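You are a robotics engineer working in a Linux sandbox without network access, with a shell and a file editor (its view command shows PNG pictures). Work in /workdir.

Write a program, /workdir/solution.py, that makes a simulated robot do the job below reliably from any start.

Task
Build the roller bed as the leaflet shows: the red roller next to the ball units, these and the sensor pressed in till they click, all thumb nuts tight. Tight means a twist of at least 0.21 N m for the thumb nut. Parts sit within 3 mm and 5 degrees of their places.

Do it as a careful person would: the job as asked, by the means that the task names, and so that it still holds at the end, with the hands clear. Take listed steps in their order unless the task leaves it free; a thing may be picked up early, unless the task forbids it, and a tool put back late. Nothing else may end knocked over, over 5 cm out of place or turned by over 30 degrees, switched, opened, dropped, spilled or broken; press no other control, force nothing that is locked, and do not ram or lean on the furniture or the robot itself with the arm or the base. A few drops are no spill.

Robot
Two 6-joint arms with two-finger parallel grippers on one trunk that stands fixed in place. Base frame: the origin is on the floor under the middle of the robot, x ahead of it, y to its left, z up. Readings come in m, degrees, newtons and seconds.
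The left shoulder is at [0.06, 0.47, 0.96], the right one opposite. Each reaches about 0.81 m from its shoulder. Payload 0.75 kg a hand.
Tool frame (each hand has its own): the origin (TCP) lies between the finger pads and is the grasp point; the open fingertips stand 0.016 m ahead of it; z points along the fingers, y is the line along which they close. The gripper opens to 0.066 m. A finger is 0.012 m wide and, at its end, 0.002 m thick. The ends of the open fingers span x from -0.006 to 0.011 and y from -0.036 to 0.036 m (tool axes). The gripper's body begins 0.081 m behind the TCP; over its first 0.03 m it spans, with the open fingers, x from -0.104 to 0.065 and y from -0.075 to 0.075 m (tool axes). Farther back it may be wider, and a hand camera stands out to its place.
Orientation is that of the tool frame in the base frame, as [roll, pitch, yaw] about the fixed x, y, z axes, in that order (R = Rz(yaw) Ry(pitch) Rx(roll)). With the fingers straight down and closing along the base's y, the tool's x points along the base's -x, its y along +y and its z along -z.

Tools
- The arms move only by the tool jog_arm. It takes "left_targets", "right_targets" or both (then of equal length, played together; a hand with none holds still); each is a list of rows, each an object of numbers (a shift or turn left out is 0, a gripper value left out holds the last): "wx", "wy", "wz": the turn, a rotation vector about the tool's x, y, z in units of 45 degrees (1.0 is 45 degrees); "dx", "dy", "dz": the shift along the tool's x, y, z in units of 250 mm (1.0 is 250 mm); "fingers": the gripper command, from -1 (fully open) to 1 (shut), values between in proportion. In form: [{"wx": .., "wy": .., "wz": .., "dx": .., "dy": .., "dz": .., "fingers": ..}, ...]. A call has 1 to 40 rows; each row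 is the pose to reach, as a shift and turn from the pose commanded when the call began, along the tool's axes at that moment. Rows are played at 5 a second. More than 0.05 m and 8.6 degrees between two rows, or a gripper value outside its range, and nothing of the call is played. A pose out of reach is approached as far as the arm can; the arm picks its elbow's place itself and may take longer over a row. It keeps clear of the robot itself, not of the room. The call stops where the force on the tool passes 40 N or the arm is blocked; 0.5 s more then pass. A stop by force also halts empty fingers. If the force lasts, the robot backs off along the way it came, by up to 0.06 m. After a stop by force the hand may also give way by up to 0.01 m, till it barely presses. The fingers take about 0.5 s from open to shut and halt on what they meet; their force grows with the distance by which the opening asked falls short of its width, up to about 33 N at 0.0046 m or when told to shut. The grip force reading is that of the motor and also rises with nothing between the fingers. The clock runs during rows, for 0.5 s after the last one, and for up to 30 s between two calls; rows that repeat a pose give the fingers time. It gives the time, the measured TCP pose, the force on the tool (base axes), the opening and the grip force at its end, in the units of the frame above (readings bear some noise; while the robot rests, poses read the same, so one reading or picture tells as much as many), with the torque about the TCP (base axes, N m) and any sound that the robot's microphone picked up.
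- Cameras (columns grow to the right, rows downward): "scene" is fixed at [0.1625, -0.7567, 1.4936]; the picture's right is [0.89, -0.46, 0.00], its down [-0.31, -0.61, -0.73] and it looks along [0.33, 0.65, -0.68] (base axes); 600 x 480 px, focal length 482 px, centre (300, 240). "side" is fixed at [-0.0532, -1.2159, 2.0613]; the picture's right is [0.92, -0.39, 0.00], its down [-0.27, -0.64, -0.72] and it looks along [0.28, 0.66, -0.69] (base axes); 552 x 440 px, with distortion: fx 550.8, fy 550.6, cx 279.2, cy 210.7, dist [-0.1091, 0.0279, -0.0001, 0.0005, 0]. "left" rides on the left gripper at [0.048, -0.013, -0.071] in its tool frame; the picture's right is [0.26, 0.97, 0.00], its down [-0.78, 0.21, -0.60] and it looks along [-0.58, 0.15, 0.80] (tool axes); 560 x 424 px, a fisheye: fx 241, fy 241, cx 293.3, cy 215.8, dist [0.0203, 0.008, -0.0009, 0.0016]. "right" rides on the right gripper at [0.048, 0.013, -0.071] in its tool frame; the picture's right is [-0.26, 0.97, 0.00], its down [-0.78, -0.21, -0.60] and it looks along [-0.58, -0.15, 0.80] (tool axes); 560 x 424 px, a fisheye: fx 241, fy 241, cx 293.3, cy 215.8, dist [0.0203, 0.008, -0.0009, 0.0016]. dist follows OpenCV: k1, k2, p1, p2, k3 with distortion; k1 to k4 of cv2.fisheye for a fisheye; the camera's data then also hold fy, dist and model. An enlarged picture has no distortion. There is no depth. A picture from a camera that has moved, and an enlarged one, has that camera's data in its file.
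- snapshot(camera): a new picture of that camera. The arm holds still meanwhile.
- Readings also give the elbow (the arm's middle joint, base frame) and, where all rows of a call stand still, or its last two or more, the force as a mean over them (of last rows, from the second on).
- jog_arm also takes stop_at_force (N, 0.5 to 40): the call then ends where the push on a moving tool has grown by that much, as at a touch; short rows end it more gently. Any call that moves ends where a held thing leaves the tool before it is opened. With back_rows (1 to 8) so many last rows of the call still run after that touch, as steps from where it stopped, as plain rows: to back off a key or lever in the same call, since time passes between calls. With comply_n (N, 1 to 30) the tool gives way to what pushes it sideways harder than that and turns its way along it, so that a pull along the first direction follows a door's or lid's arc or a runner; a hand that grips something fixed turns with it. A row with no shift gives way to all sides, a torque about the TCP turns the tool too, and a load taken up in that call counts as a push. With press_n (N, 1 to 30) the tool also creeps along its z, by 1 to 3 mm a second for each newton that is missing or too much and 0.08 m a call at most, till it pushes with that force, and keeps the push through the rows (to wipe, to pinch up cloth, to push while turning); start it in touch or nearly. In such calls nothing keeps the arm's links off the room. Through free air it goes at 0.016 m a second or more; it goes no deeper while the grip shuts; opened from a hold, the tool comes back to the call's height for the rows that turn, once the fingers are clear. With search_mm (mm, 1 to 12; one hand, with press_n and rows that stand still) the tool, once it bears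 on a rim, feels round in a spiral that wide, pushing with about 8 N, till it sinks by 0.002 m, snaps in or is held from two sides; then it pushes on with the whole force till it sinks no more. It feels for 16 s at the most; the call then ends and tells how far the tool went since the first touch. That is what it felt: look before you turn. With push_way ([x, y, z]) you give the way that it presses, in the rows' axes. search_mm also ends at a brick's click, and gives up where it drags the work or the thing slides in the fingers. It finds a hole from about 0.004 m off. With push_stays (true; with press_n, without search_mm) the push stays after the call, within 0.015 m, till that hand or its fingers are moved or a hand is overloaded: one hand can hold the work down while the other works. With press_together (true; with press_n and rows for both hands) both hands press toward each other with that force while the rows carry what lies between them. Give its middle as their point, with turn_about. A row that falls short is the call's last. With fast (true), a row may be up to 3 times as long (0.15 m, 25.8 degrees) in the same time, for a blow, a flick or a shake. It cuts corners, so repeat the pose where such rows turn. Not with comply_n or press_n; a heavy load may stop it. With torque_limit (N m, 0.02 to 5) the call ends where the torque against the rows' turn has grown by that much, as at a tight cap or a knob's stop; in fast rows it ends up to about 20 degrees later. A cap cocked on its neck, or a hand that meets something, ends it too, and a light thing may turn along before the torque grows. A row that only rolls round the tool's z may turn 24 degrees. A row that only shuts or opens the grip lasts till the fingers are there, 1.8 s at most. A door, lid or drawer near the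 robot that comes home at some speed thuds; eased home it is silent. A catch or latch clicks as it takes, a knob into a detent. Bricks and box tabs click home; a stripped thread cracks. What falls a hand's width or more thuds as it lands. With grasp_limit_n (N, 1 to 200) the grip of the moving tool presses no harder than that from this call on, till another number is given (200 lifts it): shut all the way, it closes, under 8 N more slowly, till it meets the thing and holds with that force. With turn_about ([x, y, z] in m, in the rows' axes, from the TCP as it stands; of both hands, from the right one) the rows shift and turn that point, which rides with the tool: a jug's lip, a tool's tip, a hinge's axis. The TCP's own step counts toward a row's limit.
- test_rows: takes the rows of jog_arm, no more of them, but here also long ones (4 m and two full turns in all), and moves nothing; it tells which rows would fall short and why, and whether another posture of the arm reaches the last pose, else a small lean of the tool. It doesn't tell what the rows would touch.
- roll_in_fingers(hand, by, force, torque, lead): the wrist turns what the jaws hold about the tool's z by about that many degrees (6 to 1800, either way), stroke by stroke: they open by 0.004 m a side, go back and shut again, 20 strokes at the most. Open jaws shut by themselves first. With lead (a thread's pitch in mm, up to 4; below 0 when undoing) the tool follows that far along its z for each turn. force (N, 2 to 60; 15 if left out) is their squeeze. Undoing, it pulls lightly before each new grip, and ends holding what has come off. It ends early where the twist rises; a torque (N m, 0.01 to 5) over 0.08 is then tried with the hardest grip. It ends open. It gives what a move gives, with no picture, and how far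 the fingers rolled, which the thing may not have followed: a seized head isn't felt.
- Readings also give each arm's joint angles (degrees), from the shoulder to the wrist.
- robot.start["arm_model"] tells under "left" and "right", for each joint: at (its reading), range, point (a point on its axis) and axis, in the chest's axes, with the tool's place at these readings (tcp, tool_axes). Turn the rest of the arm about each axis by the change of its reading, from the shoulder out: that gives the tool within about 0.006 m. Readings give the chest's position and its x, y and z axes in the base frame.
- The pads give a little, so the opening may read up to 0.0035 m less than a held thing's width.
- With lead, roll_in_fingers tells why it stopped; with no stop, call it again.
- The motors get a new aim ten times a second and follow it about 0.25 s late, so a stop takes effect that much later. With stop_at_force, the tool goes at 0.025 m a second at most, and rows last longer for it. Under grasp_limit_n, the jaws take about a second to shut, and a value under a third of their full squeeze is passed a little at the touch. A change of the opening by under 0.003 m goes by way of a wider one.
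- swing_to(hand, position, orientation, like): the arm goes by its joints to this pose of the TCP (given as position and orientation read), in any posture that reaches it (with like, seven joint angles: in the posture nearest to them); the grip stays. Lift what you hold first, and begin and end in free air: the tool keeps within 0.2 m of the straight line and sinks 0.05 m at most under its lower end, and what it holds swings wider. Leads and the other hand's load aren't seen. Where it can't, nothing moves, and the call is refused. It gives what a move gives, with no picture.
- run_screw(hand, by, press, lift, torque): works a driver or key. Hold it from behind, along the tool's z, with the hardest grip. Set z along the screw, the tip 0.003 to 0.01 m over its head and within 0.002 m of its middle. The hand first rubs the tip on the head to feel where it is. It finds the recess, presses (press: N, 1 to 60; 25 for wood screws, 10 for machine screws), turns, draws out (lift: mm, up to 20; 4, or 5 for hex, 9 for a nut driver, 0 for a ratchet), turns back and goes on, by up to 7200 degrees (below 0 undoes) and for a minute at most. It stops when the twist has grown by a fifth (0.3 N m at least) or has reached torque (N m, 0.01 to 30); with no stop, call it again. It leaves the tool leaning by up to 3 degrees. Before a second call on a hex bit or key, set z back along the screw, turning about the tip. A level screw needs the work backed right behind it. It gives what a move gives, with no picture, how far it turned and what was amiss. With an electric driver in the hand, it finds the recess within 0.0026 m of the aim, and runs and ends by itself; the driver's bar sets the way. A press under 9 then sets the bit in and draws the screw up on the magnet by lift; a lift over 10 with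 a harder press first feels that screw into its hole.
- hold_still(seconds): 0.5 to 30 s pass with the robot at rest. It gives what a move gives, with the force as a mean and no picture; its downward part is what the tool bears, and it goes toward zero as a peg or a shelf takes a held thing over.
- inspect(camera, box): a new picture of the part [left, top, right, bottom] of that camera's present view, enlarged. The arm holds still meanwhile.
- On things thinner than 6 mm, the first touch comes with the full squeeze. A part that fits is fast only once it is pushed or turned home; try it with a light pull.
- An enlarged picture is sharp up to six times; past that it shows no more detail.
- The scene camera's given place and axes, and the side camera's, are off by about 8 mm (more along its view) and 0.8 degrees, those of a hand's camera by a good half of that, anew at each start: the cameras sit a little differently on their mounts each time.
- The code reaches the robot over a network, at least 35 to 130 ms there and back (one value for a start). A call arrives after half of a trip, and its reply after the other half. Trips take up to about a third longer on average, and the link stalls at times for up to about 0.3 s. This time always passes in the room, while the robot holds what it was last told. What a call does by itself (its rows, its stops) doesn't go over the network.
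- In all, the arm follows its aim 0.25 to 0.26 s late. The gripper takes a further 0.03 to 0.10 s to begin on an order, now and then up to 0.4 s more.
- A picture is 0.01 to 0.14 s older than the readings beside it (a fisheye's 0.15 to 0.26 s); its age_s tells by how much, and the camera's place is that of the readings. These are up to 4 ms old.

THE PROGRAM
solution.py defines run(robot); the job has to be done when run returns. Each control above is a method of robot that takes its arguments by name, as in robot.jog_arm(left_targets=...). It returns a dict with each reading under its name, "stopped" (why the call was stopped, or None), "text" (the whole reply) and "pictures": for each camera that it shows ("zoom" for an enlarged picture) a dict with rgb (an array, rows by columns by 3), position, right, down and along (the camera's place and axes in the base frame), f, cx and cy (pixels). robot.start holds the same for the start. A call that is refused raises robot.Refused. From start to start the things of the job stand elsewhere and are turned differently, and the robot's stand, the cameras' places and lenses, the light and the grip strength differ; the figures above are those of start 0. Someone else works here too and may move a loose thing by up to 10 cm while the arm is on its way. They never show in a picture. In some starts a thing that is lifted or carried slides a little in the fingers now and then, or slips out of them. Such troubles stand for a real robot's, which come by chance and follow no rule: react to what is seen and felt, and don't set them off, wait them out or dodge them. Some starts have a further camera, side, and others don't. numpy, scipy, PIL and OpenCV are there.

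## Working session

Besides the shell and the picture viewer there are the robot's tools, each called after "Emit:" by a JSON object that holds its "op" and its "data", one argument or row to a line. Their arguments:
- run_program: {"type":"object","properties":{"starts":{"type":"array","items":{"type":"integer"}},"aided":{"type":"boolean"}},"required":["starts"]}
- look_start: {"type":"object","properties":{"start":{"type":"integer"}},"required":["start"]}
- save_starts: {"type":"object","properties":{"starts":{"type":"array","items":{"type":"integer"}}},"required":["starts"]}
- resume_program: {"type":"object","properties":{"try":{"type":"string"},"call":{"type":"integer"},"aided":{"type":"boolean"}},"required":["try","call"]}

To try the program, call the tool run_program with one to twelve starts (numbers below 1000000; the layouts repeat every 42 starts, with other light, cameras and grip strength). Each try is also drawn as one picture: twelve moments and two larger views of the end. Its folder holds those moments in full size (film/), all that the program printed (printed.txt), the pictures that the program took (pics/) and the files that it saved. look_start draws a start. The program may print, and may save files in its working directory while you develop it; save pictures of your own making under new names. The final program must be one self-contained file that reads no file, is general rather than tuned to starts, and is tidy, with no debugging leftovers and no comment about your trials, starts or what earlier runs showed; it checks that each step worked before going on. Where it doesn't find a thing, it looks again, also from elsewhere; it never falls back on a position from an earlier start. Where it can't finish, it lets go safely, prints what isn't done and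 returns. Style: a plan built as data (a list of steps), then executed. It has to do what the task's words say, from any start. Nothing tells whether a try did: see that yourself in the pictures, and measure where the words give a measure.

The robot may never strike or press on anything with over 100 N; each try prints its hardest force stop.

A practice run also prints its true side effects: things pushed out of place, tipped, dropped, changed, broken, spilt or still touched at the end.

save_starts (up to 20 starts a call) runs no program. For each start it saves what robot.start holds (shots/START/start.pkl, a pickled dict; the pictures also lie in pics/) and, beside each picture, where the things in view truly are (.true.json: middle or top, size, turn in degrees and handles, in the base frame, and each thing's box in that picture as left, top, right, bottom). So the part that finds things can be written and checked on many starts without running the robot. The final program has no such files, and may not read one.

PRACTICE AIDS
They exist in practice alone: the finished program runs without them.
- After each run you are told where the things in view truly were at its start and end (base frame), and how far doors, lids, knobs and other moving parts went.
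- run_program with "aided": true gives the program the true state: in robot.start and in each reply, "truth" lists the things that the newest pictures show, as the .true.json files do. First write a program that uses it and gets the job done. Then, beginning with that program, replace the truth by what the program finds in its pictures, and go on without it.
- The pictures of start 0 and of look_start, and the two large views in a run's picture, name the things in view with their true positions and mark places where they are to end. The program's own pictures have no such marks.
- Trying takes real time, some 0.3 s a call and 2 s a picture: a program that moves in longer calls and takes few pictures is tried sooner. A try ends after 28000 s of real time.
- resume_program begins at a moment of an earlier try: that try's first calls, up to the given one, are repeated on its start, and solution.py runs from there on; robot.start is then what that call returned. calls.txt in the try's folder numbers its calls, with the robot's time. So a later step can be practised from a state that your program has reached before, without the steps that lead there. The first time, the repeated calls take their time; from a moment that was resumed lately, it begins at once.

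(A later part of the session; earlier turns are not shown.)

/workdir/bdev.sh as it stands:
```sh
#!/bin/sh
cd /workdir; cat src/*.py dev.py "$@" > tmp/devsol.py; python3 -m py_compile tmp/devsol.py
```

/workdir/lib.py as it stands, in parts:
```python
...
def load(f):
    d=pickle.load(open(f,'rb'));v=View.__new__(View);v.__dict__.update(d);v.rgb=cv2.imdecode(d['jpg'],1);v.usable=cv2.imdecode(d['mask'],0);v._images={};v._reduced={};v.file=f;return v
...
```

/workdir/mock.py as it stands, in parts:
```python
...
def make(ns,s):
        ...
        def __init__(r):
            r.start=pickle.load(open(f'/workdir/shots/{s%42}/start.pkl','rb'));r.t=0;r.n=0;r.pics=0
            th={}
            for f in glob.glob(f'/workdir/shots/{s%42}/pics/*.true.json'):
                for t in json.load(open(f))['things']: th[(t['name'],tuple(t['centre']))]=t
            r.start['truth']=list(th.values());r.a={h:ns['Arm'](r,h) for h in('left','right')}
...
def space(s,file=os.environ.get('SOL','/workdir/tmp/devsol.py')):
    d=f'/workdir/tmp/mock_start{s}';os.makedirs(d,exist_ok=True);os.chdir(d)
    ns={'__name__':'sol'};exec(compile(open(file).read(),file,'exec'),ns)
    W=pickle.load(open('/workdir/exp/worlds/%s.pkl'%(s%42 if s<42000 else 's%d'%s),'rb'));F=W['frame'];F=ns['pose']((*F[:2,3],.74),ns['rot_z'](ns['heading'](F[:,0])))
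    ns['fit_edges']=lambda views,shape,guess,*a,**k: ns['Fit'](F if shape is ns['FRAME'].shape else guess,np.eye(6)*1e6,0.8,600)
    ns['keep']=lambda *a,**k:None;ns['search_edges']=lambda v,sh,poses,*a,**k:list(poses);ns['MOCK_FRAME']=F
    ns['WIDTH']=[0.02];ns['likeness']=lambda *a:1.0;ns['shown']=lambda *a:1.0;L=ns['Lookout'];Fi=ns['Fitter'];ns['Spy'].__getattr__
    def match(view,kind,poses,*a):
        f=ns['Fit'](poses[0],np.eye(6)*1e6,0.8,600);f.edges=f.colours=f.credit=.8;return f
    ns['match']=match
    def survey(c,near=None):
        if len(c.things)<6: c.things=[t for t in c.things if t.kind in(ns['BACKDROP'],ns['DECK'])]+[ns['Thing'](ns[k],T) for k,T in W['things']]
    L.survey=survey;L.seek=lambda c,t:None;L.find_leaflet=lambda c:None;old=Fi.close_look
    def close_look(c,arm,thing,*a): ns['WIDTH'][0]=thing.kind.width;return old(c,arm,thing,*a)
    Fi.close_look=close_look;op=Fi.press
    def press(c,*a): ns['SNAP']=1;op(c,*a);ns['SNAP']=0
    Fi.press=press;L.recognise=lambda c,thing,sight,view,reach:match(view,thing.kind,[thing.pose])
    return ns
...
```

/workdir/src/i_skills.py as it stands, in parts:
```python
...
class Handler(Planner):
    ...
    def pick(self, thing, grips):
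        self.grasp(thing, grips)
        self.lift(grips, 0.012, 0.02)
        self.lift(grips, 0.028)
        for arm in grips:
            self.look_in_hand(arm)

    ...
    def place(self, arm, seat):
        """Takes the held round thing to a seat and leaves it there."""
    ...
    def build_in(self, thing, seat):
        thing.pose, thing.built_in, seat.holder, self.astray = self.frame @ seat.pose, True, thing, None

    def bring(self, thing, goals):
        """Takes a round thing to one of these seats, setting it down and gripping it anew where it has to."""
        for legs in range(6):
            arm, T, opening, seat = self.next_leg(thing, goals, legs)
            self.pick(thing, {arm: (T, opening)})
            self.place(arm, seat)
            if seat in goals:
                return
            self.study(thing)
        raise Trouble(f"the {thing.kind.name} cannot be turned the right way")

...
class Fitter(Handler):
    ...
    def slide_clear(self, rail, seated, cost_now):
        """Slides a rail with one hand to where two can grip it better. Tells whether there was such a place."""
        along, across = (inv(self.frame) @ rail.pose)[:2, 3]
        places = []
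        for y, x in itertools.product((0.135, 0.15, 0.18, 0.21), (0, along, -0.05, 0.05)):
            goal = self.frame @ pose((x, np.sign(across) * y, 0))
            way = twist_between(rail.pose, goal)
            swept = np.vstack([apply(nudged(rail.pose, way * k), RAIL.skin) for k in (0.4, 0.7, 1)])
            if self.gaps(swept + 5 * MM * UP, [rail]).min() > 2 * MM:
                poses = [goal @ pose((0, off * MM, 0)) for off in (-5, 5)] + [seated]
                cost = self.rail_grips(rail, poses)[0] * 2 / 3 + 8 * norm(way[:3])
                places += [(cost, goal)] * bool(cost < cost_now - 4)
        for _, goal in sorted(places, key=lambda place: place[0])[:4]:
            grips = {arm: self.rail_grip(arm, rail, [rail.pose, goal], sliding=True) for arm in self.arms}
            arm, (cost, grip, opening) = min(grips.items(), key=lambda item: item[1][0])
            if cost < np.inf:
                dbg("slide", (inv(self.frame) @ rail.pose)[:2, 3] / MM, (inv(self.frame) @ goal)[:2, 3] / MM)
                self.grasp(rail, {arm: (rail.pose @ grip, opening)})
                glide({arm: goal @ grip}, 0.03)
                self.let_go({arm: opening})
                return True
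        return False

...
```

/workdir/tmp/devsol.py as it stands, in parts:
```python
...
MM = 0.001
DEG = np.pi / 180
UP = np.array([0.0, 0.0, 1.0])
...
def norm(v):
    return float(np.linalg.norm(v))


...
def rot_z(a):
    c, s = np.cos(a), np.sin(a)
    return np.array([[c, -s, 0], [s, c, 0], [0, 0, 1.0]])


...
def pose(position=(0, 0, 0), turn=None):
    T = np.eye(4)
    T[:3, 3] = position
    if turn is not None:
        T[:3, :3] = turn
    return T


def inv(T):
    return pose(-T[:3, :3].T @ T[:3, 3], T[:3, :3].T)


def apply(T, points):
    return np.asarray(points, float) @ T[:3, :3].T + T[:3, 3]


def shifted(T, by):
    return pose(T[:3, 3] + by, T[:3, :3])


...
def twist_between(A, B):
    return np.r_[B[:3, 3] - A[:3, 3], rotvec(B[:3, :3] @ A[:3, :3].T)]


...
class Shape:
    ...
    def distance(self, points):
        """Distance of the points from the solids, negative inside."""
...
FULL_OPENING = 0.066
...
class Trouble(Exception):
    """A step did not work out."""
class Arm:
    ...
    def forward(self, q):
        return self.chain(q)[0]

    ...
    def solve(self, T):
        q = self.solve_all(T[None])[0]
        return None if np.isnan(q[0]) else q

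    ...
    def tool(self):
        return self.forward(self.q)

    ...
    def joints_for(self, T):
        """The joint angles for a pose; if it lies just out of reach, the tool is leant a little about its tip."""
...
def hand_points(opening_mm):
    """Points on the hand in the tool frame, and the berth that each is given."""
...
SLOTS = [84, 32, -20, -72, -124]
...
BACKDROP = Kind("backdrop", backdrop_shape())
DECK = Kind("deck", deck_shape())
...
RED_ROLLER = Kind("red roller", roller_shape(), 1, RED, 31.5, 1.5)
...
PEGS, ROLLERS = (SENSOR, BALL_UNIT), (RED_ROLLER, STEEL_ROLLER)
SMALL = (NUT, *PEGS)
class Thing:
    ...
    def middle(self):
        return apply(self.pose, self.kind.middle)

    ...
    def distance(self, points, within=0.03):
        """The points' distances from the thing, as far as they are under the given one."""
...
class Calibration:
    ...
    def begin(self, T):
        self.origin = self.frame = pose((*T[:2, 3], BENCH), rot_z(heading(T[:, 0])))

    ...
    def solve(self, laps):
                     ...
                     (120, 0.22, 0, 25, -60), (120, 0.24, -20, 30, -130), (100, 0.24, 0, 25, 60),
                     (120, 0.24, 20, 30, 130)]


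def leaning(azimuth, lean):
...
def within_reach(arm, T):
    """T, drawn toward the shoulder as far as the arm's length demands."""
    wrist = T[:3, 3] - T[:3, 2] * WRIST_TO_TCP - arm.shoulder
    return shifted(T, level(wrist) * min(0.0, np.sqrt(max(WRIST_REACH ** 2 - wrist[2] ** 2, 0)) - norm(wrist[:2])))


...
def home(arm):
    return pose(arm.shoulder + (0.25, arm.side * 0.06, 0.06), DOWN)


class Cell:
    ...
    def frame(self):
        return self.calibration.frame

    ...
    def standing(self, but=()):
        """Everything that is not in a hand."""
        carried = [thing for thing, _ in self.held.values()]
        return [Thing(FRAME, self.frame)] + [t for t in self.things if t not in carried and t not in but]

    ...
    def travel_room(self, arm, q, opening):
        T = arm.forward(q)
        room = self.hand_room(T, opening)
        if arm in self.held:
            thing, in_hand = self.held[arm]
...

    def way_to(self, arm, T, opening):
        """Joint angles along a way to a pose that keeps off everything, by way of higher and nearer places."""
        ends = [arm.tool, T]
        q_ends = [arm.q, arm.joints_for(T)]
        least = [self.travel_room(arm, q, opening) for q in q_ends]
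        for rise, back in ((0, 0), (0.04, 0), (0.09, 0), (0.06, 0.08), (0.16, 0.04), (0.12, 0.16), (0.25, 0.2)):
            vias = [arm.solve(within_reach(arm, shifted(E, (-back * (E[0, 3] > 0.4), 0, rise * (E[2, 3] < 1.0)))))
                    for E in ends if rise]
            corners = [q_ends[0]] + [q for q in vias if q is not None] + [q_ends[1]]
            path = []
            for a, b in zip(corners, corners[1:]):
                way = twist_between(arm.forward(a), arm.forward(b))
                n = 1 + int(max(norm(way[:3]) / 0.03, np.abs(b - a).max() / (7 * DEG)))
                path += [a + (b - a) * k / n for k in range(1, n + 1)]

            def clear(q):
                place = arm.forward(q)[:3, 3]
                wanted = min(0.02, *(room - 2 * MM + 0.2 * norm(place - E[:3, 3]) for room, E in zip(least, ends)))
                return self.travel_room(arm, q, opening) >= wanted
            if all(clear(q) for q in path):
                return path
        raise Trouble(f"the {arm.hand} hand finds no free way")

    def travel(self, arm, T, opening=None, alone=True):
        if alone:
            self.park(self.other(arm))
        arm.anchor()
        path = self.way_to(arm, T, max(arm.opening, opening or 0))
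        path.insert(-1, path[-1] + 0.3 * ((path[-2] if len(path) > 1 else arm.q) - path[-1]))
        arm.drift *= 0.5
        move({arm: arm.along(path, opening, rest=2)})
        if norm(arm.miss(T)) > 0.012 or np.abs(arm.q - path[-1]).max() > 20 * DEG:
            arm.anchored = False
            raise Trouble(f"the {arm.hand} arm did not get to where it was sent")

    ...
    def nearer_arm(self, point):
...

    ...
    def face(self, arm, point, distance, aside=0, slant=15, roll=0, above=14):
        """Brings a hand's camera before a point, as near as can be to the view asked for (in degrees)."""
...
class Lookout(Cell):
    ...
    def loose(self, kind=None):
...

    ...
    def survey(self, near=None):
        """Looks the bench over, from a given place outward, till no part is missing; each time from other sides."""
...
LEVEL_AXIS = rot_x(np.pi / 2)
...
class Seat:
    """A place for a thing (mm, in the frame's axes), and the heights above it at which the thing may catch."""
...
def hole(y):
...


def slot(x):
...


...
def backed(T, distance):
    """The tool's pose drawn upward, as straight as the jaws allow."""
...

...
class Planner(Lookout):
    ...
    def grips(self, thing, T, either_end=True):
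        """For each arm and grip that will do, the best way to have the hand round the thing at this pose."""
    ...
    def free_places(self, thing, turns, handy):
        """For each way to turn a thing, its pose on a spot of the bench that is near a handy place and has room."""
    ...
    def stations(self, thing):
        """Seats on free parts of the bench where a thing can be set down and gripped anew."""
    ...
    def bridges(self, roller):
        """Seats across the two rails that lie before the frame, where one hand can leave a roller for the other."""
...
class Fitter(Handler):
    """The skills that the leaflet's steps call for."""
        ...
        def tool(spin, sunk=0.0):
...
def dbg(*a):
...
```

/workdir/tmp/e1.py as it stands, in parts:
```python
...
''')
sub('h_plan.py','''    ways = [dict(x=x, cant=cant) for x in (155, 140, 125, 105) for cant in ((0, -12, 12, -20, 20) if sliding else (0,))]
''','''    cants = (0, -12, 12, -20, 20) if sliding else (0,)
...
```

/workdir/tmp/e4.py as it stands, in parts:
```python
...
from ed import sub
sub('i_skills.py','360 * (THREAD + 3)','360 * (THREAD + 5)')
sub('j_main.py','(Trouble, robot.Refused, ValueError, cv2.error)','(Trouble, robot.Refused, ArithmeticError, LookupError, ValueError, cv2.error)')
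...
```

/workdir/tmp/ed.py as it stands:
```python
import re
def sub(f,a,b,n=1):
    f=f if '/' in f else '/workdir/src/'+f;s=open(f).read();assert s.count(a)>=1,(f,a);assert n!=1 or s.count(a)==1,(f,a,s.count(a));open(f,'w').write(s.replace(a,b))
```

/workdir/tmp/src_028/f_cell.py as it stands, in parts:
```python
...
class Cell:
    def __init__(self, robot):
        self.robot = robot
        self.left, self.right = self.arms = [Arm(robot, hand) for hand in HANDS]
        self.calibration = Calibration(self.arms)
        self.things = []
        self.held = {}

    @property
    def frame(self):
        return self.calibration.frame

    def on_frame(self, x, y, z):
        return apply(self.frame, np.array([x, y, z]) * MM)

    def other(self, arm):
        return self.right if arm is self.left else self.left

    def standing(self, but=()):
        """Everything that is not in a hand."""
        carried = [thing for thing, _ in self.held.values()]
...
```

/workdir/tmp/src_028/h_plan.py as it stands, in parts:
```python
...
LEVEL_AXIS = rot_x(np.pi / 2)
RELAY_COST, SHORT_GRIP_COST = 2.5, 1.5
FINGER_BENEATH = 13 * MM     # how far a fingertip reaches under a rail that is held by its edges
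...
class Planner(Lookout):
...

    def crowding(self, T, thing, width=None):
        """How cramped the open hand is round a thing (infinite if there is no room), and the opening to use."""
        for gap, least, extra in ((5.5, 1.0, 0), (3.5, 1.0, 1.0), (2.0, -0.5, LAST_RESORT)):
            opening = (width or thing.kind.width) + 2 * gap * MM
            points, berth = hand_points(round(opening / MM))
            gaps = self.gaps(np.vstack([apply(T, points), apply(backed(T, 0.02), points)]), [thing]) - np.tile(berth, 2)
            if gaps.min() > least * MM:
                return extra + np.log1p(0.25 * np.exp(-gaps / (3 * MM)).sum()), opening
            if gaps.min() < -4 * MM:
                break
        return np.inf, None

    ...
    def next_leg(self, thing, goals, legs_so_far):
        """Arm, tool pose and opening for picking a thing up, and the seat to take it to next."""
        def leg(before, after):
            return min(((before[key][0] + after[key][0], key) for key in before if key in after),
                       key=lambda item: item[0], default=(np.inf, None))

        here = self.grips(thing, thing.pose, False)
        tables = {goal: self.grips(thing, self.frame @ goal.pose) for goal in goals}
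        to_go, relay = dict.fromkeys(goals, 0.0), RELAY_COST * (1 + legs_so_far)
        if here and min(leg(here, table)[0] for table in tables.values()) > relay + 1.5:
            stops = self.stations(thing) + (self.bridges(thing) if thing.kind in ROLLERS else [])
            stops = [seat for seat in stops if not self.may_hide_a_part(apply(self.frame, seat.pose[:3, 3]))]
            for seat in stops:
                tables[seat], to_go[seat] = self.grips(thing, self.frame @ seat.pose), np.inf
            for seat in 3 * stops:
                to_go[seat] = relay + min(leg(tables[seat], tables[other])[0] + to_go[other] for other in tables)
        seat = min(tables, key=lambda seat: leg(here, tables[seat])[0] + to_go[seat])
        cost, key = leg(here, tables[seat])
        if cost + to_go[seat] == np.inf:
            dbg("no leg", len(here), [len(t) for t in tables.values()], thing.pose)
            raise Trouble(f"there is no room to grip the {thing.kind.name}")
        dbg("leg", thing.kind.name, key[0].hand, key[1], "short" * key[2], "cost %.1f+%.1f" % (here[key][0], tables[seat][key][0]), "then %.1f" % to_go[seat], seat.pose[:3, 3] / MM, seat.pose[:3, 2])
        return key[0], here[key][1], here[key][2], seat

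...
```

```bash
cd /workdir && cp -r src tmp/src032 && cp tmp/devsol.py tmp/devsol032.py && ./py - <<'E'
import sys;sys.path.insert(0,'tmp')
from ed import sub
s=open('src/f_cell.py').read()
a=s.index('    def way_to(');b=s.index('    def travel(self')
new='''    def ways(self, arm, T):
        """Joint angles along ways to a pose: the direct one, then by way of ever higher and nearer places."""
        for rise, back in DETOURS:
            vias = [arm.solve(within_reach(arm, shifted(E, (-back * (E[0, 3] > 0.4), 0, rise * (E[2, 3] < 1.0)))))
                    for E in (arm.tool, T) if rise]
            corners = [arm.q] + [q for q in vias if q is not None] + [arm.joints_for(T)]
            path = []
            for a, b in zip(corners, corners[1:]):
                way = twist_between(arm.forward(a), arm.forward(b))
                n = 1 + int(max(norm(way[:3]) / 0.03, np.abs(b - a).max() / (7 * DEG)))
                path += [a + (b - a) * k / n for k in range(1, n + 1)]
            yield path

    def way_to(self, arm, T, opening):
        """The first way to a pose that keeps well off everything, else the least cramped one that is still clear."""
        ends = np.array([arm.tool[:3, 3], T[:3, 3]])
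        least = np.array([self.travel_room(arm, q, opening) for q in (arm.q, arm.joints_for(T))]) - 2 * MM
        cramped = []
        for path in self.ways(arm, T):
            rooms = np.array([self.travel_room(arm, q, opening) for q in path])
            from_ends = np.array([np.linalg.norm(arm.forward(q)[:3, 3] - ends, axis=1) for q in path])
            wanted, needed = (np.minimum(most, (least + slope * from_ends).min(1))
                              for most, slope in ((0.02, 0.2), (0.008, 0.025)))
            if np.all(rooms >= wanted):
                return path
            if np.all(rooms >= needed):
                cramped.append((np.maximum(wanted - rooms, 0).sum(), path))
        if not cramped:
            raise Trouble(f"the {arm.hand} hand finds no free way")
        dbg("cramped way", [round(way[0] / MM, 1) for way in cramped], least / MM)
        return min(cramped, key=lambda way: way[0])[1]

'''
open('src/f_cell.py','w').write(s[:a]+new+s[b:])
sub('f_cell.py','''                     (120, 0.24, 20, 30, 130)]
''','''                     (120, 0.24, 20, 30, 130)]
DETOURS = [(0, 0), (0.04, 0), (0.09, 0), (0.06, 0.08), (0.16, 0.04), (0.12, 0.16), (0.25, 0.2)]   # up and back (m)
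''')
E
./bdev.sh exp/x0.py
cat > exp/way2.py <<'E'
"""how often no way is found between poses that the planner really uses"""
import mock,sys,numpy as np,collections,time,pickle
rng=np.random.default_rng(int(sys.argv[1]));tot=collections.Counter()
for s in map(int,sys.argv[1:]):
    ns=mock.space(s);old=mock.space(s,'/workdir/tmp/devsol032.py');r=mock.make(ns,s);globals().update({k:v for k,v in ns.items() if k!='__name__'})
    c=Fitter(r);c.calibration.begin(MOCK_FRAME);c.things=[Thing(BACKDROP,pose(c.frame[:3,3])),Thing(DECK,np.eye(4))];c.survey()
    src=open('/workdir/tmp/src032/f_cell.py').read();src=src[src.index('    def way_to('):src.index('    def travel(self')];exec('class O:\n'+src,ns);oldway=ns['O'].way_to
    def test(tag,arm,A,B,op):
        arm.read=arm.joints_for(A);res=[]
        for f in (oldway,Cell.way_to):
            try: f(c,arm,B,op);res.append(0)
            except Trouble: res.append(1)
            if not res[0]: res.append(0);break
        tot[tag,'n']+=1;tot[tag,'old']+=res[0];tot[tag,'new']+=res[1]
        if res[1]:
            print(s,tag,arm.hand,A[:3,3],B[:3,3],arm.q/DEG,arm.joints_for(B)/DEG)
            for path in c.ways(arm,B):
                rooms=np.array([c.travel_room(arm,q,op) for q in [arm.q]+path]);q=([arm.q]+path)[np.argmin(rooms)];P=apply(arm.forward(q),hand_points(round(op/MM))[0])
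                print('   ',(rooms*1000).astype(int),[(t.kind.name,round(t.distance(P).min()*1000)) for t in c.standing() if t.distance(P).min()<0.015],flush=True)
    for thing in c.loose():
        k=thing.kind
        if k not in SMALL+ROLLERS: continue
        keepT=thing.pose
        if rng.random()<0.5:
            turn=rot_z(rng.random()*6.28)@(LEVEL_AXIS if k in ROLLERS or rng.random()<0.6 else np.eye(3))
            thing.pose=c.free_places(thing,[turn],thing.middle[:2]+rng.normal(size=2)*0.1)[0]
        faces=[];c.travel=lambda arm,T,*a,**kw:faces.append((arm,T));na=c.nearer_arm(thing.middle)
        for aside,slant in [(40,32),(-45,32),(0,15)]:
            try: c.face(na,thing.middle,0.17+1.2*k.radius,na.side*aside,slant,0,20)
            except Trouble: tot['noface','n']+=1
        for (a,A),(b,B) in zip([(na,home(na))]+faces,faces): test('face',a,A,B,FULL_OPENING)
        here=c.grips(thing,thing.pose,False)
        goals=[slot(x) for x in SLOTS] if k in ROLLERS else [hole(y) for y in(-36,0,36)] if k in PEGS else [Seat((x,y,65),None,[7]) for x in(-150,150) for y in (-72,72)]
        st=c.stations(thing);br=c.bridges(thing) if k in ROLLERS else []
        for seat in [goals[rng.integers(len(goals))],st[rng.integers(len(st))]]+([br[rng.integers(len(br))]] if br else []):
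            tab=c.grips(thing,c.frame@seat.pose);keys=sorted((key for key in here if key in tab),key=lambda key:here[key][0]+tab[key][0])[:1]
            for key in keys:
                arm=key[0];_,T,op=here[key];A=backed(T,0.035)
                try:
                    test('topick',arm,faces[rng.integers(len(faces))][1] if arm is na and faces else home(arm),A,FULL_OPENING)
                    c.held[arm]=(thing,inv(T)@thing.pose);B=within_reach(arm,shifted(tab[key][1],(max(seat.ledges,default=0)+0.0215)*UP))
                    test('carry',arm,within_reach(arm,shifted(T,0.04*UP)),B,k.width)
                    c.held.clear();test('home',arm,within_reach(arm,backed(tab[key][1],0.035)),home(arm),FULL_OPENING)
                except Trouble as e: tot['trouble','n']+=1
                c.held.clear()
        thing.pose=keepT
print(sorted(tot.items()))
E
export OMP_NUM_THREADS=1; (timeout 560 ./py exp/way2.py 35 34 30 32 33 37 1 2 3 4 > tmp/m1.txt 2>&1 &); time timeout 560 ./py exp/way2.py 31 36 23 38 39 40 41 27 10 6; sleep 10; cat tmp/m1.txt
```

```text
[(('carry', 'n'), 234), (('carry', 'new'), 0), (('carry', 'old'), 0), (('face', 'n'), 357), (('face', 'new'), 0), (('face', 'old'), 0), (('home', 'n'), 234), (('home', 'new'), 0), (('home', 'old'), 0), (('topick', 'n'), 234), (('topick', 'new'), 0), (('topick', 'old'), 0)]
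[(('carry', 'n'), 256), (('carry', 'new'), 0), (('carry', 'old'), 6), (('face', 'n'), 360), (('face', 'new'), 0), (('face', 'old'), 0), (('home', 'n'), 256), (('home', 'new'), 0), (('home', 'old'), 0), (('topick', 'n'), 256), (('topick', 'new'), 0), (('topick', 'old'), 0)]
real	4m19.478s
user	4m16.817s
sys	0m0.462s
```

```bash
cd /workdir && python3 - <<'E'
s=open('exp/way2.py').read()
a=s.index("    for thing in c.loose():")
s=s[:a]+'''    for arm,o in zip(c.arms,pickle.load(open('/workdir/exp/worlds/%d.pkl'%s,'rb')).get('offsets',[])): arm.offsets=o
    def faces_of(thing):
        faces=[];c.travel=lambda arm,T,*a,**kw:faces.append((arm,T));na=c.nearer_arm(thing.middle)
        for aside,slant in [(40,32),(-45,32),(0,15)]:
            try: c.face(na,thing.middle,0.17+1.2*k.radius,na.side*aside,slant,0,20)
            except Trouble: tot['noface','n']+=1
        return faces
    for thing in c.loose():
        k=thing.kind
        if k not in SMALL+ROLLERS: continue
        keepT=thing.pose
        st=c.stations(thing);br=c.bridges(thing) if k in ROLLERS else []
        goals=[slot(x) for x in SLOTS] if k in ROLLERS else [hole(y) for y in(-36,0,36)] if k in PEGS else [Seat((x,y,65),None,[7]) for x in(-150,150) for y in (-72,72)]
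        for seat in [br[rng.integers(len(br))] if br and rng.random()<.5 else st[rng.integers(len(st))],st[rng.integers(len(st))],goals[rng.integers(len(goals))]]:
            here=c.grips(thing,thing.pose,False);faces=faces_of(thing)
            tab=c.grips(thing,c.frame@seat.pose);keys=sorted((key for key in here if key in tab),key=lambda key:here[key][0]+tab[key][0]+3*rng.random())[:1]
            for key in keys:
                arm=key[0];_,T,op=here[key];A=backed(T,0.035)
                try:
                    for a,F in faces:
                        if a is arm: test('topick',arm,F,A,FULL_OPENING)
                    c.held[arm]=(thing,inv(T)@thing.pose);B=within_reach(arm,shifted(tab[key][1],(max(seat.ledges,default=0)+0.0215)*UP))
                    test('carry',arm,within_reach(arm,shifted(T,0.04*UP)),B,k.width)
                    c.held.clear();thing.pose=c.frame@seat.pose;E=within_reach(arm,backed(tab[key][1],0.035));test('home',arm,E,home(arm),tab[key][2])
                    for a,F in faces_of(thing):
                        if a is arm: test('after',arm,E,F,FULL_OPENING)
                except Trouble as e: tot['trouble','n']+=1
                c.held.clear()
        thing.pose=keepT
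print(sorted(tot.items()))
'''
open('exp/way3.py','w').write(s)
E
export OMP_NUM_THREADS=1; (timeout 560 ./py exp/way3.py 35 34 30 32 33 37 34  > tmp/m1.txt 2>&1 &); time timeout 560 ./py exp/way3.py 31 36 23 38 40 36 31; sleep 10; cat tmp/m1.txt
```

```text
[(('after', 'n'), 504), (('after', 'new'), 0), (('after', 'old'), 2), (('carry', 'n'), 217), (('carry', 'new'), 0), (('carry', 'old'), 2), (('home', 'n'), 217), (('home', 'new'), 0), (('home', 'old'), 0), (('topick', 'n'), 576), (('topick', 'new'), 0), (('topick', 'old'), 0)]
[(('after', 'n'), 522), (('after', 'new'), 0), (('after', 'old'), 0), (('carry', 'n'), 220), (('carry', 'new'), 0), (('carry', 'old'), 5), (('home', 'n'), 220), (('home', 'new'), 0), (('home', 'old'), 0), (('topick', 'n'), 594), (('topick', 'new'), 0), (('topick', 'old'), 0)]
real	5m8.891s
user	5m5.204s
sys	0m0.397s
```

```bash
cd /workdir && ./py - <<'E'
import sys;sys.path.insert(0,'tmp')
from ed import sub
sub('h_plan.py','RELAY_COST, SHORT_GRIP_COST = 2.5, 1.5','RELAY_COST, SHORT_GRIP_COST, SETBACK_COST = 2.5, 1.5, 1.5')
sub('h_plan.py','''    def crowding(self, T, thing, width=None):''','''    def __init__(self, robot):
        super().__init__(robot)
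        self.setbacks = []

    @contextlib.contextmanager
    def noting_setback(self, arm, slant, T):
        try:
            yield
        except Trouble:
            self.setbacks.append((arm, slant, T[:3, 3]))
            raise

    def reluctance(self, arm, slant, T):
        """The cost of a grip like those that have gone wrong more than once near this pose."""
        alike = [1 if abs(s - slant) <= 15 else 0.5 for a, s, place in self.setbacks
                 if a is arm and norm(place - T[:3, 3]) < 0.1]
        return SETBACK_COST * max(sum(alike) - 1.5, 0)

    def crowding(self, T, thing, width=None):''')
sub('h_plan.py','''                if cost < np.inf:
                    table[arm, slant, short] = cost + SHORT_GRIP_COST * short, tool, opening''','''                cost += SHORT_GRIP_COST * short + self.reluctance(arm, slant, T)
                if cost < np.inf:
                    table[arm, slant, short] = cost, tool, opening''')
sub('h_plan.py','"""Arm, tool pose and opening for picking','"""Arm, slant, tool pose and opening for picking')
sub('h_plan.py','return key[0], here[key][1], here[key][2], seat','return *key[:2], *here[key][1:], seat')
sub('i_skills.py','''            arm, T, opening, seat = self.next_leg(thing, goals, legs)
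            self.pick(thing, {arm: (T, opening)})
            self.place(arm, seat)
''','''            arm, slant, T, opening, seat = self.next_leg(thing, goals, legs)
            with self.noting_setback(arm, slant, thing.pose):
                self.pick(thing, {arm: (T, opening)})
            with self.noting_setback(arm, slant, self.frame @ seat.pose):
                self.place(arm, seat)
''')
sub('i_skills.py','''self.frame @ seat.pose, True, thing, None
''','''self.frame @ seat.pose, True, thing, None
        self.setbacks.clear()
''')
E
./bdev.sh exp/x0.py
cat > exp/balk.py <<'E'
"""the old way finder with the new reluctance: does the plan change?"""
import mock,sys
s=35;ns=mock.space(s);r=mock.make(ns,s)
src=open('/workdir/tmp/src032/f_cell.py').read();src=src[src.index('    def way_to('):src.index('    def travel(self')];exec('class O:\n'+src,ns);ns['Cell'].way_to=ns['O'].way_to
ns['run'](r)
E
export OMP_NUM_THREADS=1; (timeout 500 ./py mock.py 77 > tmp/m1.txt 2>&1 &); time timeout 500 ./py exp/balk.py; cat tmp/m1.txt; grep -E "leg|TROUBLE" tmp/mock_start35/log.txt | cut -c1-120; echo; grep -E "leg|TROUBLE|cramped" tmp/mock_start77/log.txt | cut -c1-120
```

```text
lay in the red roller: the left hand finds no free way
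lay in the red roller: the left hand finds no free way
lay in the red roller: the left hand finds no free way
lay in the red roller: the left hand finds no free way
lay in the red roller: the left hand finds no free way
lay in the red roller: the left hand finds no free way
lay in the red roller: the left hand finds no free way
lay in the red roller: the left hand finds no free way
lay in the red roller: the left hand finds no free way
lay in the red roller: the left hand finds no free way
Not done: lay in the red roller; lay in steel roller 1; lay in steel roller 2; lay in steel roller 3; lay in steel roller 4; put on the far guide rail; put on the near guide rail; tighten the far left thumb nut; tighten the far right thumb nut; tighten the near left thumb nut; tighten the near right thumb nut
The roller bed is built.
77 ok time 1141 calls 439 pics 184
[43 91 6] leg steel roller left 75  cost 0.5+0.4 then 0.0 [-514.8  -135.78   16.  ] [-0.  1.  0.]
[60 121 9] leg sensor right -10  cost 0.9+0.9 then 0.0 [140.   0.  24.] [0. 0. 1.]
[81 151 13] leg ball unit right 5  cost 0.2+1.0 then 0.0 [140.  36.  24.] [0. 0. 1.]
[104 186 26] leg ball unit right 105  cost 0.7+0.8 then 6.0 [265.57  85.4   12.  ] [1. 0. 0.]
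[122 218 31] leg ball unit right -45  cost 1.7+1.8 then 0.0 [140. -36.  24.] [0. 0. 1.]
[144 256 40] leg red roller left -100  cost 0.5+0.3 then 3.6 [ -40. -165.   30.] [ 0. -1.  0.]
[152 266 40] TROUBLE the left hand finds no free way
[160 281 48] leg red roller left -95  cost 0.3+0.3 then 3.6 [ -40. -165.   30.] [ 0. -1.  0.]
[168 293 49] TROUBLE the left hand finds no free way
[176 305 57] leg red roller left -95  cost 0.3+0.3 then 3.8 [-160. -165.   30.] [ 0. -1.  0.]
[184 317 57] TROUBLE the left hand finds no free way
[192 329 65] leg red roller left -95  cost 0.3+0.3 then 3.8 [-160. -165.   30.] [ 0. -1.  0.]
[200 341 65] TROUBLE the left hand finds no free way
[208 353 73] leg red roller left 90  cost 0.6+0.2 then 3.6 [ -40. -165.   30.] [ 0. -1.  0.]
[216 368 74] TROUBLE the left hand finds no free way
[224 383 81] leg red roller left 90  cost 0.1+0.2 then 3.8 [-160. -165.   30.] [ 0. -1.  0.]
[232 394 81] TROUBLE the left hand finds no free way
[240 406 89] leg red roller left 70  cost 0.4+0.5 then 3.6 [ -40. -165.   30.] [ 0. -1.  0.]
[248 417 89] TROUBLE the left hand finds no free way
[256 429 96] leg red roller left 70  cost 0.4+0.4 then 3.8 [-160. -165.   30.] [ 0. -1.  0.]
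[264 440 96] TROUBLE the left hand finds no free way
[272 452 104] leg red roller left 90  cost 0.1+1.7 then 3.6 [ -40. -165.   30.] [ 0. -1.  0.]
[280 462 104] TROUBLE the left hand finds no free way
[288 474 111] leg red roller left 90  cost 0.1+1.7 then 3.8 [-160. -165.   30.] [ 0. -1.  0.]
[296 485 111] TROUBLE the left hand finds no free way

[43 91 6] leg steel roller left 75  cost 0.5+0.4 then 0.0 [-514.8  -135.78   16.  ] [-0.  1.  0.]
[60 121 9] leg sensor right -10  cost 0.9+0.9 then 0.0 [140.   0.  24.] [0. 0. 1.]
[81 151 13] leg ball unit right 5  cost 0.2+1.0 then 0.0 [140.  36.  24.] [0. 0. 1.]
[104 186 26] leg ball unit right 105  cost 0.7+0.8 then 6.0 [265.57  85.4   12.  ] [1. 0. 0.]
[122 218 31] leg ball unit right -45  cost 1.7+1.8 then 0.0 [140. -36.  24.] [0. 0. 1.]
[144 256 40] leg red roller left -100  cost 0.5+0.3 then 3.6 [ -40. -165.   30.] [ 0. -1.  0.]
[152 266 40] cramped way [np.float64(9.4), np.float64(7.9), np.float64(8.5), np.float64(7.5), np.float64(7.1), np.float6
[161 288 42] leg red roller right -90  cost 0.2+0.9 then 0.0 [84.  0. 38.] [ 0. -1.  0.]
[187 331 43] leg steel roller left -115  cost 0.6+2.1 then 0.0 [32.  0. 38.] [ 0. -1.  0.]
[214 378 45] leg steel roller left -105  cost 0.4+1.1 then 0.0 [-20.   0.  38.] [ 0. -1.  0.]
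[241 426 48] leg steel roller left 95  cost 0.3+0.6 then 0.0 [-72.   0.  38.] [ 0. -1.  0.]
[267 465 50] leg steel roller left 80  cost 0.5+0.7 then 0.0 [-124.    0.   38.] [ 0. -1.  0.]
[377 649 69] leg thumb nut right 35  cost 1.1+0.8 then 0.0 [-150.   72.   65.] [0. 0. 1.]
[437 769 71] leg thumb nut right -5  cost 0.3+0.1 then 0.0 [150.  72.  65.] [0. 0. 1.]
[499 886 73] leg thumb nut right -25  cost 0.8+0.7 then 0.0 [-150.  -72.   65.] [0. 0. 1.]
[565 1028 75] leg thumb nut right -25  cost 0.3+0.3 then 0.0 [150. -72.  65.] [0. 0. 1.]
real	1m52.255s
user	1m51.240s
sys	0m0.080s
```

```bash
cd /workdir && ./py - <<'E'
import sys;sys.path.insert(0,'tmp')
from ed import sub
sub('h_plan.py','''        alike = [1 if abs(s - slant) <= 15 else 0.5 for a, s, place in self.setbacks
                 if a is arm and norm(place - T[:3, 3]) < 0.1]
        return SETBACK_COST * max(sum(alike) - 1.5, 0)''','''        slants = [s for a, s, place in self.setbacks if a is arm and norm(place - T[:3, 3]) < 0.15]
        return SETBACK_COST * max(sum(1 + (abs(s - slant) <= 15) for s in slants) - 3, 0)''')
E
./bdev.sh exp/x0.py; python3 strip.py tmp/clean.py; python3 tmp/unused.py tmp/clean.py
export OMP_NUM_THREADS=1; (timeout 500 ./py mock.py 69 > tmp/m1.txt 2>&1 &); time timeout 500 ./py exp/balk.py; cat tmp/m1.txt; grep -E "leg|TROUBLE" tmp/mock_start35/log.txt | cut -c1-120; diff tmp/clean.py tmp/final032.py
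```

```text
2487 lines; long: []
def run
attrs set()
lay in the red roller: the left hand finds no free way
lay in the red roller: the left hand finds no free way
lay in the red roller: the left hand finds no free way
lay in the red roller: the left hand finds no free way
lay in the red roller: the left hand finds no free way
lay in the red roller: the left hand finds no free way
lay in the red roller: the left hand finds no free way
lay in the red roller: the left hand finds no free way
lay in the red roller: the left hand finds no free way
lay in the red roller: the left hand finds no free way
Not done: lay in the red roller; lay in steel roller 1; lay in steel roller 2; lay in steel roller 3; lay in steel roller 4; put on the far guide rail; put on the near guide rail; tighten the far left thumb nut; tighten the far right thumb nut; tighten the near left thumb nut; tighten the near right thumb nut
The roller bed is built.
69 ok time 1162 calls 469 pics 195
[43 91 6] leg steel roller left 75  cost 0.5+0.4 then 0.0 [-514.8  -135.78   16.  ] [-0.  1.  0.]
[60 121 8] leg sensor right -10  cost 0.9+0.9 then 0.0 [140.   0.  24.] [0. 0. 1.]
[81 151 12] leg ball unit right 5  cost 0.2+1.0 then 0.0 [140.  36.  24.] [0. 0. 1.]
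[104 186 23] leg ball unit right 105  cost 0.7+0.8 then 6.0 [265.57  85.4   12.  ] [1. 0. 0.]
[122 218 27] leg ball unit right -45  cost 1.7+1.8 then 0.0 [140. -36.  24.] [0. 0. 1.]
[144 256 35] leg red roller left -100  cost 0.5+0.3 then 3.6 [ -40. -165.   30.] [ 0. -1.  0.]
[152 266 35] TROUBLE the left hand finds no free way
[160 281 43] leg red roller left -95  cost 0.3+0.3 then 3.6 [ -40. -165.   30.] [ 0. -1.  0.]
[168 293 43] TROUBLE the left hand finds no free way
[176 305 50] leg red roller left 90  cost 0.6+0.2 then 3.6 [ -40. -165.   30.] [ 0. -1.  0.]
[184 320 50] TROUBLE the left hand finds no free way
[192 336 58] leg red roller left 70  cost 0.3+0.4 then 3.6 [ -80. -165.   30.] [ 0. -1.  0.]
[200 347 58] TROUBLE the left hand finds no free way
[208 359 65] leg red roller left 90  cost 0.1+3.2 then 3.6 [ -40. -165.   30.] [ 0. -1.  0.]
[216 369 65] TROUBLE the left hand finds no free way
[224 381 73] leg red roller left 70  cost 0.3+4.9 then 3.6 [ -80. -165.   30.] [ 0. -1.  0.]
[232 392 73] TROUBLE the left hand finds no free way
[240 403 80] leg red roller left -75  cost 2.1+5.0 then 3.6 [ -40. -165.   30.] [ 0. -1.  0.]
[249 419 80] TROUBLE the left hand finds no free way
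[257 440 87] leg red roller left 110  cost 1.2+6.6 then 3.6 [ -80. -165.   30.] [ 0. -1.  0.]
[265 455 88] TROUBLE the left hand finds no free way
[274 476 95] leg red roller left -120  cost 0.7+8.1 then 3.7 [-120. -165.   30.] [ 0. -1.  0.]
[282 491 95] TROUBLE the left hand finds no free way
[290 507 102] leg red roller left -120  cost 0.2+11.1 then 3.7 [-120. -165.   30.] [ 0. -1.  0.]
[298 518 102] TROUBLE the left hand finds no free way
1052d1051
< DETOURS = [(0, 0), (0.04, 0), (0.09, 0), (0.06, 0.08), (0.16, 0.04), (0.12, 0.16), (0.25, 0.2)]   # up and back (m)
1138,1140c1137,1142
<     def ways(self, arm, T):
<         """Joint angles along ways to a pose: the direct one, then by way of ever higher and nearer places."""
<         for rise, back in DETOURS:
---
>     def way_to(self, arm, T, opening):
>         """Joint angles along a way to a pose that keeps off everything, by way of higher and nearer places."""
>         ends = [arm.tool, T]
>         q_ends = [arm.q, arm.joints_for(T)]
>         least = [self.travel_room(arm, q, opening) for q in q_ends]
>         for rise, back in ((0, 0), (0.04, 0), (0.09, 0), (0.06, 0.08), (0.16, 0.04), (0.12, 0.16), (0.25, 0.2)):
1142,1143c1144,1145
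<                     for E in (arm.tool, T) if rise]
<             corners = [arm.q] + [q for q in vias if q is not None] + [arm.joints_for(T)]
---
>                     for E in ends if rise]
>             corners = [q_ends[0]] + [q for q in vias if q is not None] + [q_ends[1]]
1149d1150
<             yield path
1151,1161c1152,1156
<     def way_to(self, arm, T, opening):
<         """The first way to a pose that keeps well off everything, else the least cramped one that is still clear."""
<         ends = np.array([arm.tool[:3, 3], T[:3, 3]])
<         least = np.array([self.travel_room(arm, q, opening) for q in (arm.q, arm.joints_for(T))]) - 2 * MM
<         cramped = []
<         for path in self.ways(arm, T):
<             rooms = np.array([self.travel_room(arm, q, opening) for q in path])
<             from_ends = np.array([np.linalg.norm(arm.forward(q)[:3, 3] - ends, axis=1) for q in path])
<             wanted, needed = (np.minimum(most, (least + slope * from_ends).min(1))
<                               for most, slope in ((0.02, 0.2), (0.008, 0.025)))
<             if np.all(rooms >= wanted):
---
>             def clear(q):
>                 place = arm.forward(q)[:3, 3]
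>                 wanted = min(0.02, *(room - 2 * MM + 0.2 * norm(place - E[:3, 3]) for room, E in zip(least, ends)))
>                 return self.travel_room(arm, q, opening) >= wanted
>             if all(clear(q) for q in path):
1163,1167c1158
<             if np.all(rooms >= needed):
<                 cramped.append((np.maximum(wanted - rooms, 0).sum(), path))
<         if not cramped:
<             raise Trouble(f"the {arm.hand} hand finds no free way")
<         return min(cramped, key=lambda way: way[0])[1]
---
>         raise Trouble(f"the {arm.hand} hand finds no free way")
1678c1669
< RELAY_COST, SHORT_GRIP_COST, SETBACK_COST = 2.5, 1.5, 1.5
---
> RELAY_COST, SHORT_GRIP_COST = 2.5, 1.5
1756,1772d1746
<     def __init__(self, robot):
<         super().__init__(robot)
<         self.setbacks = []
< 
<     @contextlib.contextmanager
<     def noting_setback(self, arm, slant, T):
<         try:
<             yield
<         except Trouble:
<             self.setbacks.append((arm, slant, T[:3, 3]))
<             raise
< 
<     def reluctance(self, arm, slant, T):
<         """The cost of a grip like those that have gone wrong more than once near this pose."""
<         slants = [s for a, s, place in self.setbacks if a is arm and norm(place - T[:3, 3]) < 0.15]
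<         return SETBACK_COST * max(sum(1 + (abs(s - slant) <= 15) for s in slants) - 3, 0)
< 
1811d1784
<                 cost += SHORT_GRIP_COST * short + self.reluctance(arm, slant, T)
1813c1786
<                     table[arm, slant, short] = cost, tool, opening
---
>                     table[arm, slant, short] = cost + SHORT_GRIP_COST * short, tool, opening
1862c1835
<         """Arm, slant, tool pose and opening for picking a thing up, and the seat to take it to next."""
---
>         """Arm, tool pose and opening for picking a thing up, and the seat to take it to next."""
1881c1854
<         return *key[:2], *here[key][1:], seat
---
>         return key[0], here[key][1], here[key][2], seat
2116d2088
<         self.setbacks.clear()
2121,2125c2093,2095
<             arm, slant, T, opening, seat = self.next_leg(thing, goals, legs)
<             with self.noting_setback(arm, slant, thing.pose):
<                 self.pick(thing, {arm: (T, opening)})
<             with self.noting_setback(arm, slant, self.frame @ seat.pose):
<                 self.place(arm, seat)
---
>             arm, T, opening, seat = self.next_leg(thing, goals, legs)
>             self.pick(thing, {arm: (T, opening)})
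>             self.place(arm, seat)
real	1m43.184s
user	1m42.543s
sys	0m0.116s
```

```bash
cd /workdir && cat > exp/nobridge.py <<'E'
"""routes for rollers when the rails give no bridge"""
import mock,sys,numpy as np,pickle
for s in map(int,sys.argv[1:]):
    ns=mock.space(s);r=mock.make(ns,s);globals().update({k:v for k,v in ns.items() if k!='__name__'})
    c=Fitter(r);c.calibration.begin(MOCK_FRAME);c.things=[Thing(BACKDROP,pose(c.frame[:3,3])),Thing(DECK,np.eye(4))];c.survey()
    red=c.loose(RED_ROLLER)[0];out=[]
    for x in SLOTS[:3]:
        t=c.grips(red,c.frame@slot(x).pose);out.append([round(float(min([v[0] for k,v in t.items() if k[0] is a],default=np.inf)),1) for a in c.arms])
    print(s,c.frame[:2,3],red.middle[:2],out,'bridges',len(c.bridges(red)),flush=True)
    if out[0][0]>4:
        ns['dbg']=lambda *a:print('    ',*a);c.bridges=lambda t:[]
        try: c.next_leg(red,[slot(SLOTS[0])],0)
        except Trouble as e: print('    ',e)
E
export OMP_NUM_THREADS=1; (timeout 500 ./py exp/nobridge.py 1 2 3 4 6 7 8 9 10 12 13 14 17 19 20 21 22 23 24 > tmp/m1.txt 2>&1 &); time timeout 500 ./py exp/nobridge.py $(seq 25 41); sleep 5; cat tmp/m1.txt
```

```text
25 [ 0.52 -0.03] [0.39 0.31] [[inf, 1.0], [2.4, 0.4], [1.0, 0.7]] bridges 5
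     no leg 35 [58, 58, 58, 56, 56, 58, 58, 58, 56] [[-0.05 -0.31 -0.95  0.39]
 [ 0.02 -0.95  0.31  0.31]
 [-1.   -0.    0.05  0.76]
 [ 0.    0.    0.    1.  ]]
     there is no room to grip the red roller
26 [ 0.42 -0.03] [0.43 0.33] [[2.2, 0.9], [0.8, 0.2], [0.4, 0.3]] bridges 0
27 [ 0.62 -0.08] [0.56 0.25] [[inf, 1.3], [inf, 0.8], [inf, 1.7]] bridges 6
     no leg 36 [56, 58, 58, 58, 58, 58, 58, 58, 58] [[ 0.03 -0.06  1.    0.56]
 [ 0.    1.    0.06  0.25]
 [-1.   -0.    0.03  0.76]
 [ 0.    0.    0.    1.  ]]
     there is no room to grip the red roller
28 [ 0.57 -0.03] [0.52 0.31] [[inf, 1.2], [6.7, 0.8], [2.2, 1.7]] bridges 7
     no leg 40 [58, 58, 58, 38, 58, 58, 58, 52, 48] [[-0.03 -0.03  1.    0.52]
 [-0.    1.    0.03  0.31]
 [-1.   -0.   -0.03  0.76]
 [ 0.    0.    0.    1.  ]]
     there is no room to grip the red roller
29 [0.52 0.02] [0.53 0.39] [[2.9, 1.2], [1.1, 0.8], [0.5, 1.7]] bridges 3
30 [ 0.47 -0.07] [0.43 0.27] [[inf, 0.9], [3.0, 0.2], [1.2, 0.3]] bridges 5
     leg red roller left 90  cost 1.4+0.4 then 3.8 [-140.93 -184.3    16.  ] [ 1.   -0.01  0.  ]
31 [ 0.48 -0.08] [0.4  0.25] [[inf, 0.9], [3.9, 0.2], [1.5, 0.3]] bridges 2
     leg red roller left 95  cost 1.8+0.4 then 3.8 [ -34.33 -160.14   16.  ] [1. 0. 0.]
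32 [ 0.53 -0.03] [0.59 0.32] [[inf, 1.0], [2.7, 0.4], [1.1, 0.8]] bridges 2
     leg red roller left 110  cost 1.7+0.8 then 4.0 [  75.19 -184.92   16.  ] [1. 0. 0.]
33 [ 0.53 -0.03] [0.47 0.3 ] [[inf, 1.0], [2.9, 0.4], [1.1, 0.8]] bridges 5
     leg red roller left 90  cost 1.4+0.8 then 4.4 [ -19.7  -180.03   16.  ] [1. 0. 0.]
34 [0.52 0.02] [0.59 0.34] [[2.9, 1.2], [1.1, 0.8], [0.5, 1.7]] bridges 2
35 [ 0.43 -0.08] [0.35 0.28] [[inf, 0.9], [2.0, 0.2], [0.8, 0.2]] bridges 5
     no leg 46 [58, 54, 52, 54, 58, 58, 52, 54, 58] [[ 0.13 -0.15 -0.98  0.35]
 [-0.03 -0.99  0.15  0.28]
 [-0.99  0.01 -0.13  0.76]
 [ 0.    0.    0.    1.  ]]
     there is no room to grip the red roller
36 [ 0.47 -0.13] [0.38 0.24] [[inf, 0.9], [inf, 0.2], [3.4, 0.2]] bridges 6
     leg red roller left 90  cost 1.0+0.4 then 4.6 [-267.71 -188.3    16.  ] [1.   0.01 0.  ]
37 [ 0.57 -0.02] [0.43 0.29] [[inf, 1.3], [5.3, 0.8], [2.0, 1.8]] bridges 3
     no leg 56 [58, 58, 58, 54, 58, 58, 58, 54, 58] [[-0.01 -1.   -0.06  0.43]
 [ 0.04 -0.06  1.    0.29]
 [-1.    0.    0.04  0.76]
 [ 0.    0.    0.    1.  ]]
     there is no room to grip the red roller
38 [ 0.58 -0.04] [0.63 0.28] [[inf, 1.2], [67.0, 0.7], [2.9, 1.5]] bridges 5
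     no leg 29 [58, 58, 58, 56, 58, 58, 58, 58, 58] [[-0.02 -0.28  0.96  0.63]
 [-0.01  0.96  0.28  0.28]
 [-1.   -0.   -0.02  0.76]
 [ 0.    0.    0.    1.  ]]
     there is no room to grip the red roller
39 [ 0.57 -0.07] [0.54 0.26] [[inf, 1.1], [inf, 0.4], [5.2, 0.8]] bridges 6
     no leg 37 [58, 58, 58, 58, 58, 58, 58, 58, 58] [[-0.03 -0.04  1.    0.54]
 [-0.    1.    0.04  0.26]
 [-1.    0.   -0.03  0.76]
 [ 0.    0.    0.    1.  ]]
     there is no room to grip the red roller
40 [ 0.48 -0.08] [0.56 0.3 ] [[inf, 0.9], [3.4, 0.2], [1.3, 0.3]] bridges 4
     leg red roller left -90  cost 0.9+0.6 then 4.1 [-139.46 -130.58   16.  ] [1. 0. 0.]
41 [0.48 0.02] [0.45 0.37] [[1.8, 1.0], [0.7, 0.5], [0.4, 1.0]] bridges 6
1 [ 0.58 -0.03] [0.6  0.29] [[inf, 1.3], [6.8, 0.8], [2.3, 1.7]] bridges 6
     no leg 13 [58, 58, 58, 54, 58, 58, 58, 58, 58] [[ 0.01 -0.32 -0.95  0.6 ]
 [-0.   -0.95  0.32  0.29]
 [-1.   -0.   -0.02  0.76]
 [ 0.    0.    0.    1.  ]]
     there is no room to grip the red roller
2 [ 0.47 -0.13] [0.45 0.2 ] [[inf, 0.9], [inf, 0.2], [3.0, 0.2]] bridges 5
     leg red roller left 90  cost 1.9+0.6 then 5.5 [-294.82 -185.29   16.  ] [-0.71  0.71  0.  ]
3 [0.48 0.07] [0.3  0.37] [[1.1, 1.3], [0.4, 0.9], [0.2, 2.2]] bridges 4
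4 [0.52 0.02] [0.53 0.36] [[3.0, 1.2], [1.1, 0.8], [0.5, 1.7]] bridges 6
6 [0.58 0.02] [0.61 0.35] [[6.9, 1.8], [2.4, 1.6], [1.0, 4.1]] bridges 3
     leg red roller left -90  cost 1.2+0.4 then 5.4 [ -61.26 -184.59   16.  ] [ 1.   -0.01  0.  ]
7 [ 0.43 -0.03] [0.46 0.31] [[2.3, 0.9], [0.8, 0.2], [0.4, 0.3]] bridges 0
8 [ 0.48 -0.03] [0.54 0.28] [[3.8, 0.9], [1.4, 0.3], [0.6, 0.5]] bridges 3
9 [ 0.47 -0.08] [0.43 0.26] [[inf, 0.9], [3.1, 0.2], [1.2, 0.3]] bridges 6
     leg red roller left 90  cost 1.2+0.6 then 4.5 [-180.54 -169.42   16.  ] [ 1. -0.  0.]
10 [ 0.57 -0.09] [0.53 0.22] [[inf, 1.0], [inf, 0.4], [36.5, 0.7]] bridges 6
     leg red roller left 90  cost 1.6+0.5 then 7.1 [-242.05 -188.84   16.  ] [-0.72  0.7   0.  ]
12 [0.48 0.02] [0.46 0.38] [[1.7, 1.1], [0.6, 0.5], [0.3, 1.0]] bridges 5
13 [ 0.47 -0.03] [0.47 0.34] [[3.4, 0.9], [1.3, 0.3], [0.6, 0.4]] bridges 6
14 [0.58 0.02] [0.57 0.39] [[7.0, 1.9], [2.4, 1.8], [1.0, 4.7]] bridges 5
     leg red roller left -90  cost 1.6+0.5 then 12.2 [-192.05 -182.88   16.  ] [-0.7   0.71  0.  ]
17 [ 0.53 -0.08] [0.44 0.24] [[inf, 0.9], [inf, 0.3], [2.6, 0.4]] bridges 4
     leg red roller left 90  cost 1.5+0.8 then 6.2 [-235.18 -184.77   16.  ] [ 1. -0.  0.]
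19 [ 0.47 -0.08] [0.46 0.24] [[inf, 0.9], [3.3, 0.2], [1.3, 0.3]] bridges 6
     leg red roller left -90  cost 1.6+0.5 then 6.5 [-224.28 -185.87   16.  ] [-0.  1.  0.]
20 [0.53 0.02] [0.48 0.35] [[3.2, 1.2], [1.2, 0.8], [0.6, 1.8]] bridges 3
21 [ 0.47 -0.08] [0.41 0.25] [[inf, 0.9], [3.3, 0.2], [1.3, 0.3]] bridges 6
     leg red roller left -90  cost 1.8+0.6 then 4.2 [-150.54 -164.51   16.  ] [ 1. -0.  0.]
22 [ 0.52 -0.07] [0.46 0.24] [[inf, 0.9], [37.3, 0.3], [2.2, 0.4]] bridges 5
     leg red roller left 85  cost 1.6+0.4 then 10.5 [-287.24 -181.51   16.  ] [ 1.   -0.01  0.  ]
23 [0.47 0.02] [0.52 0.39] [[1.5, 1.0], [0.6, 0.5], [0.3, 1.0]] bridges 6
real	1m50.760s
user	1m49.112s
sys	0m0.172s
```

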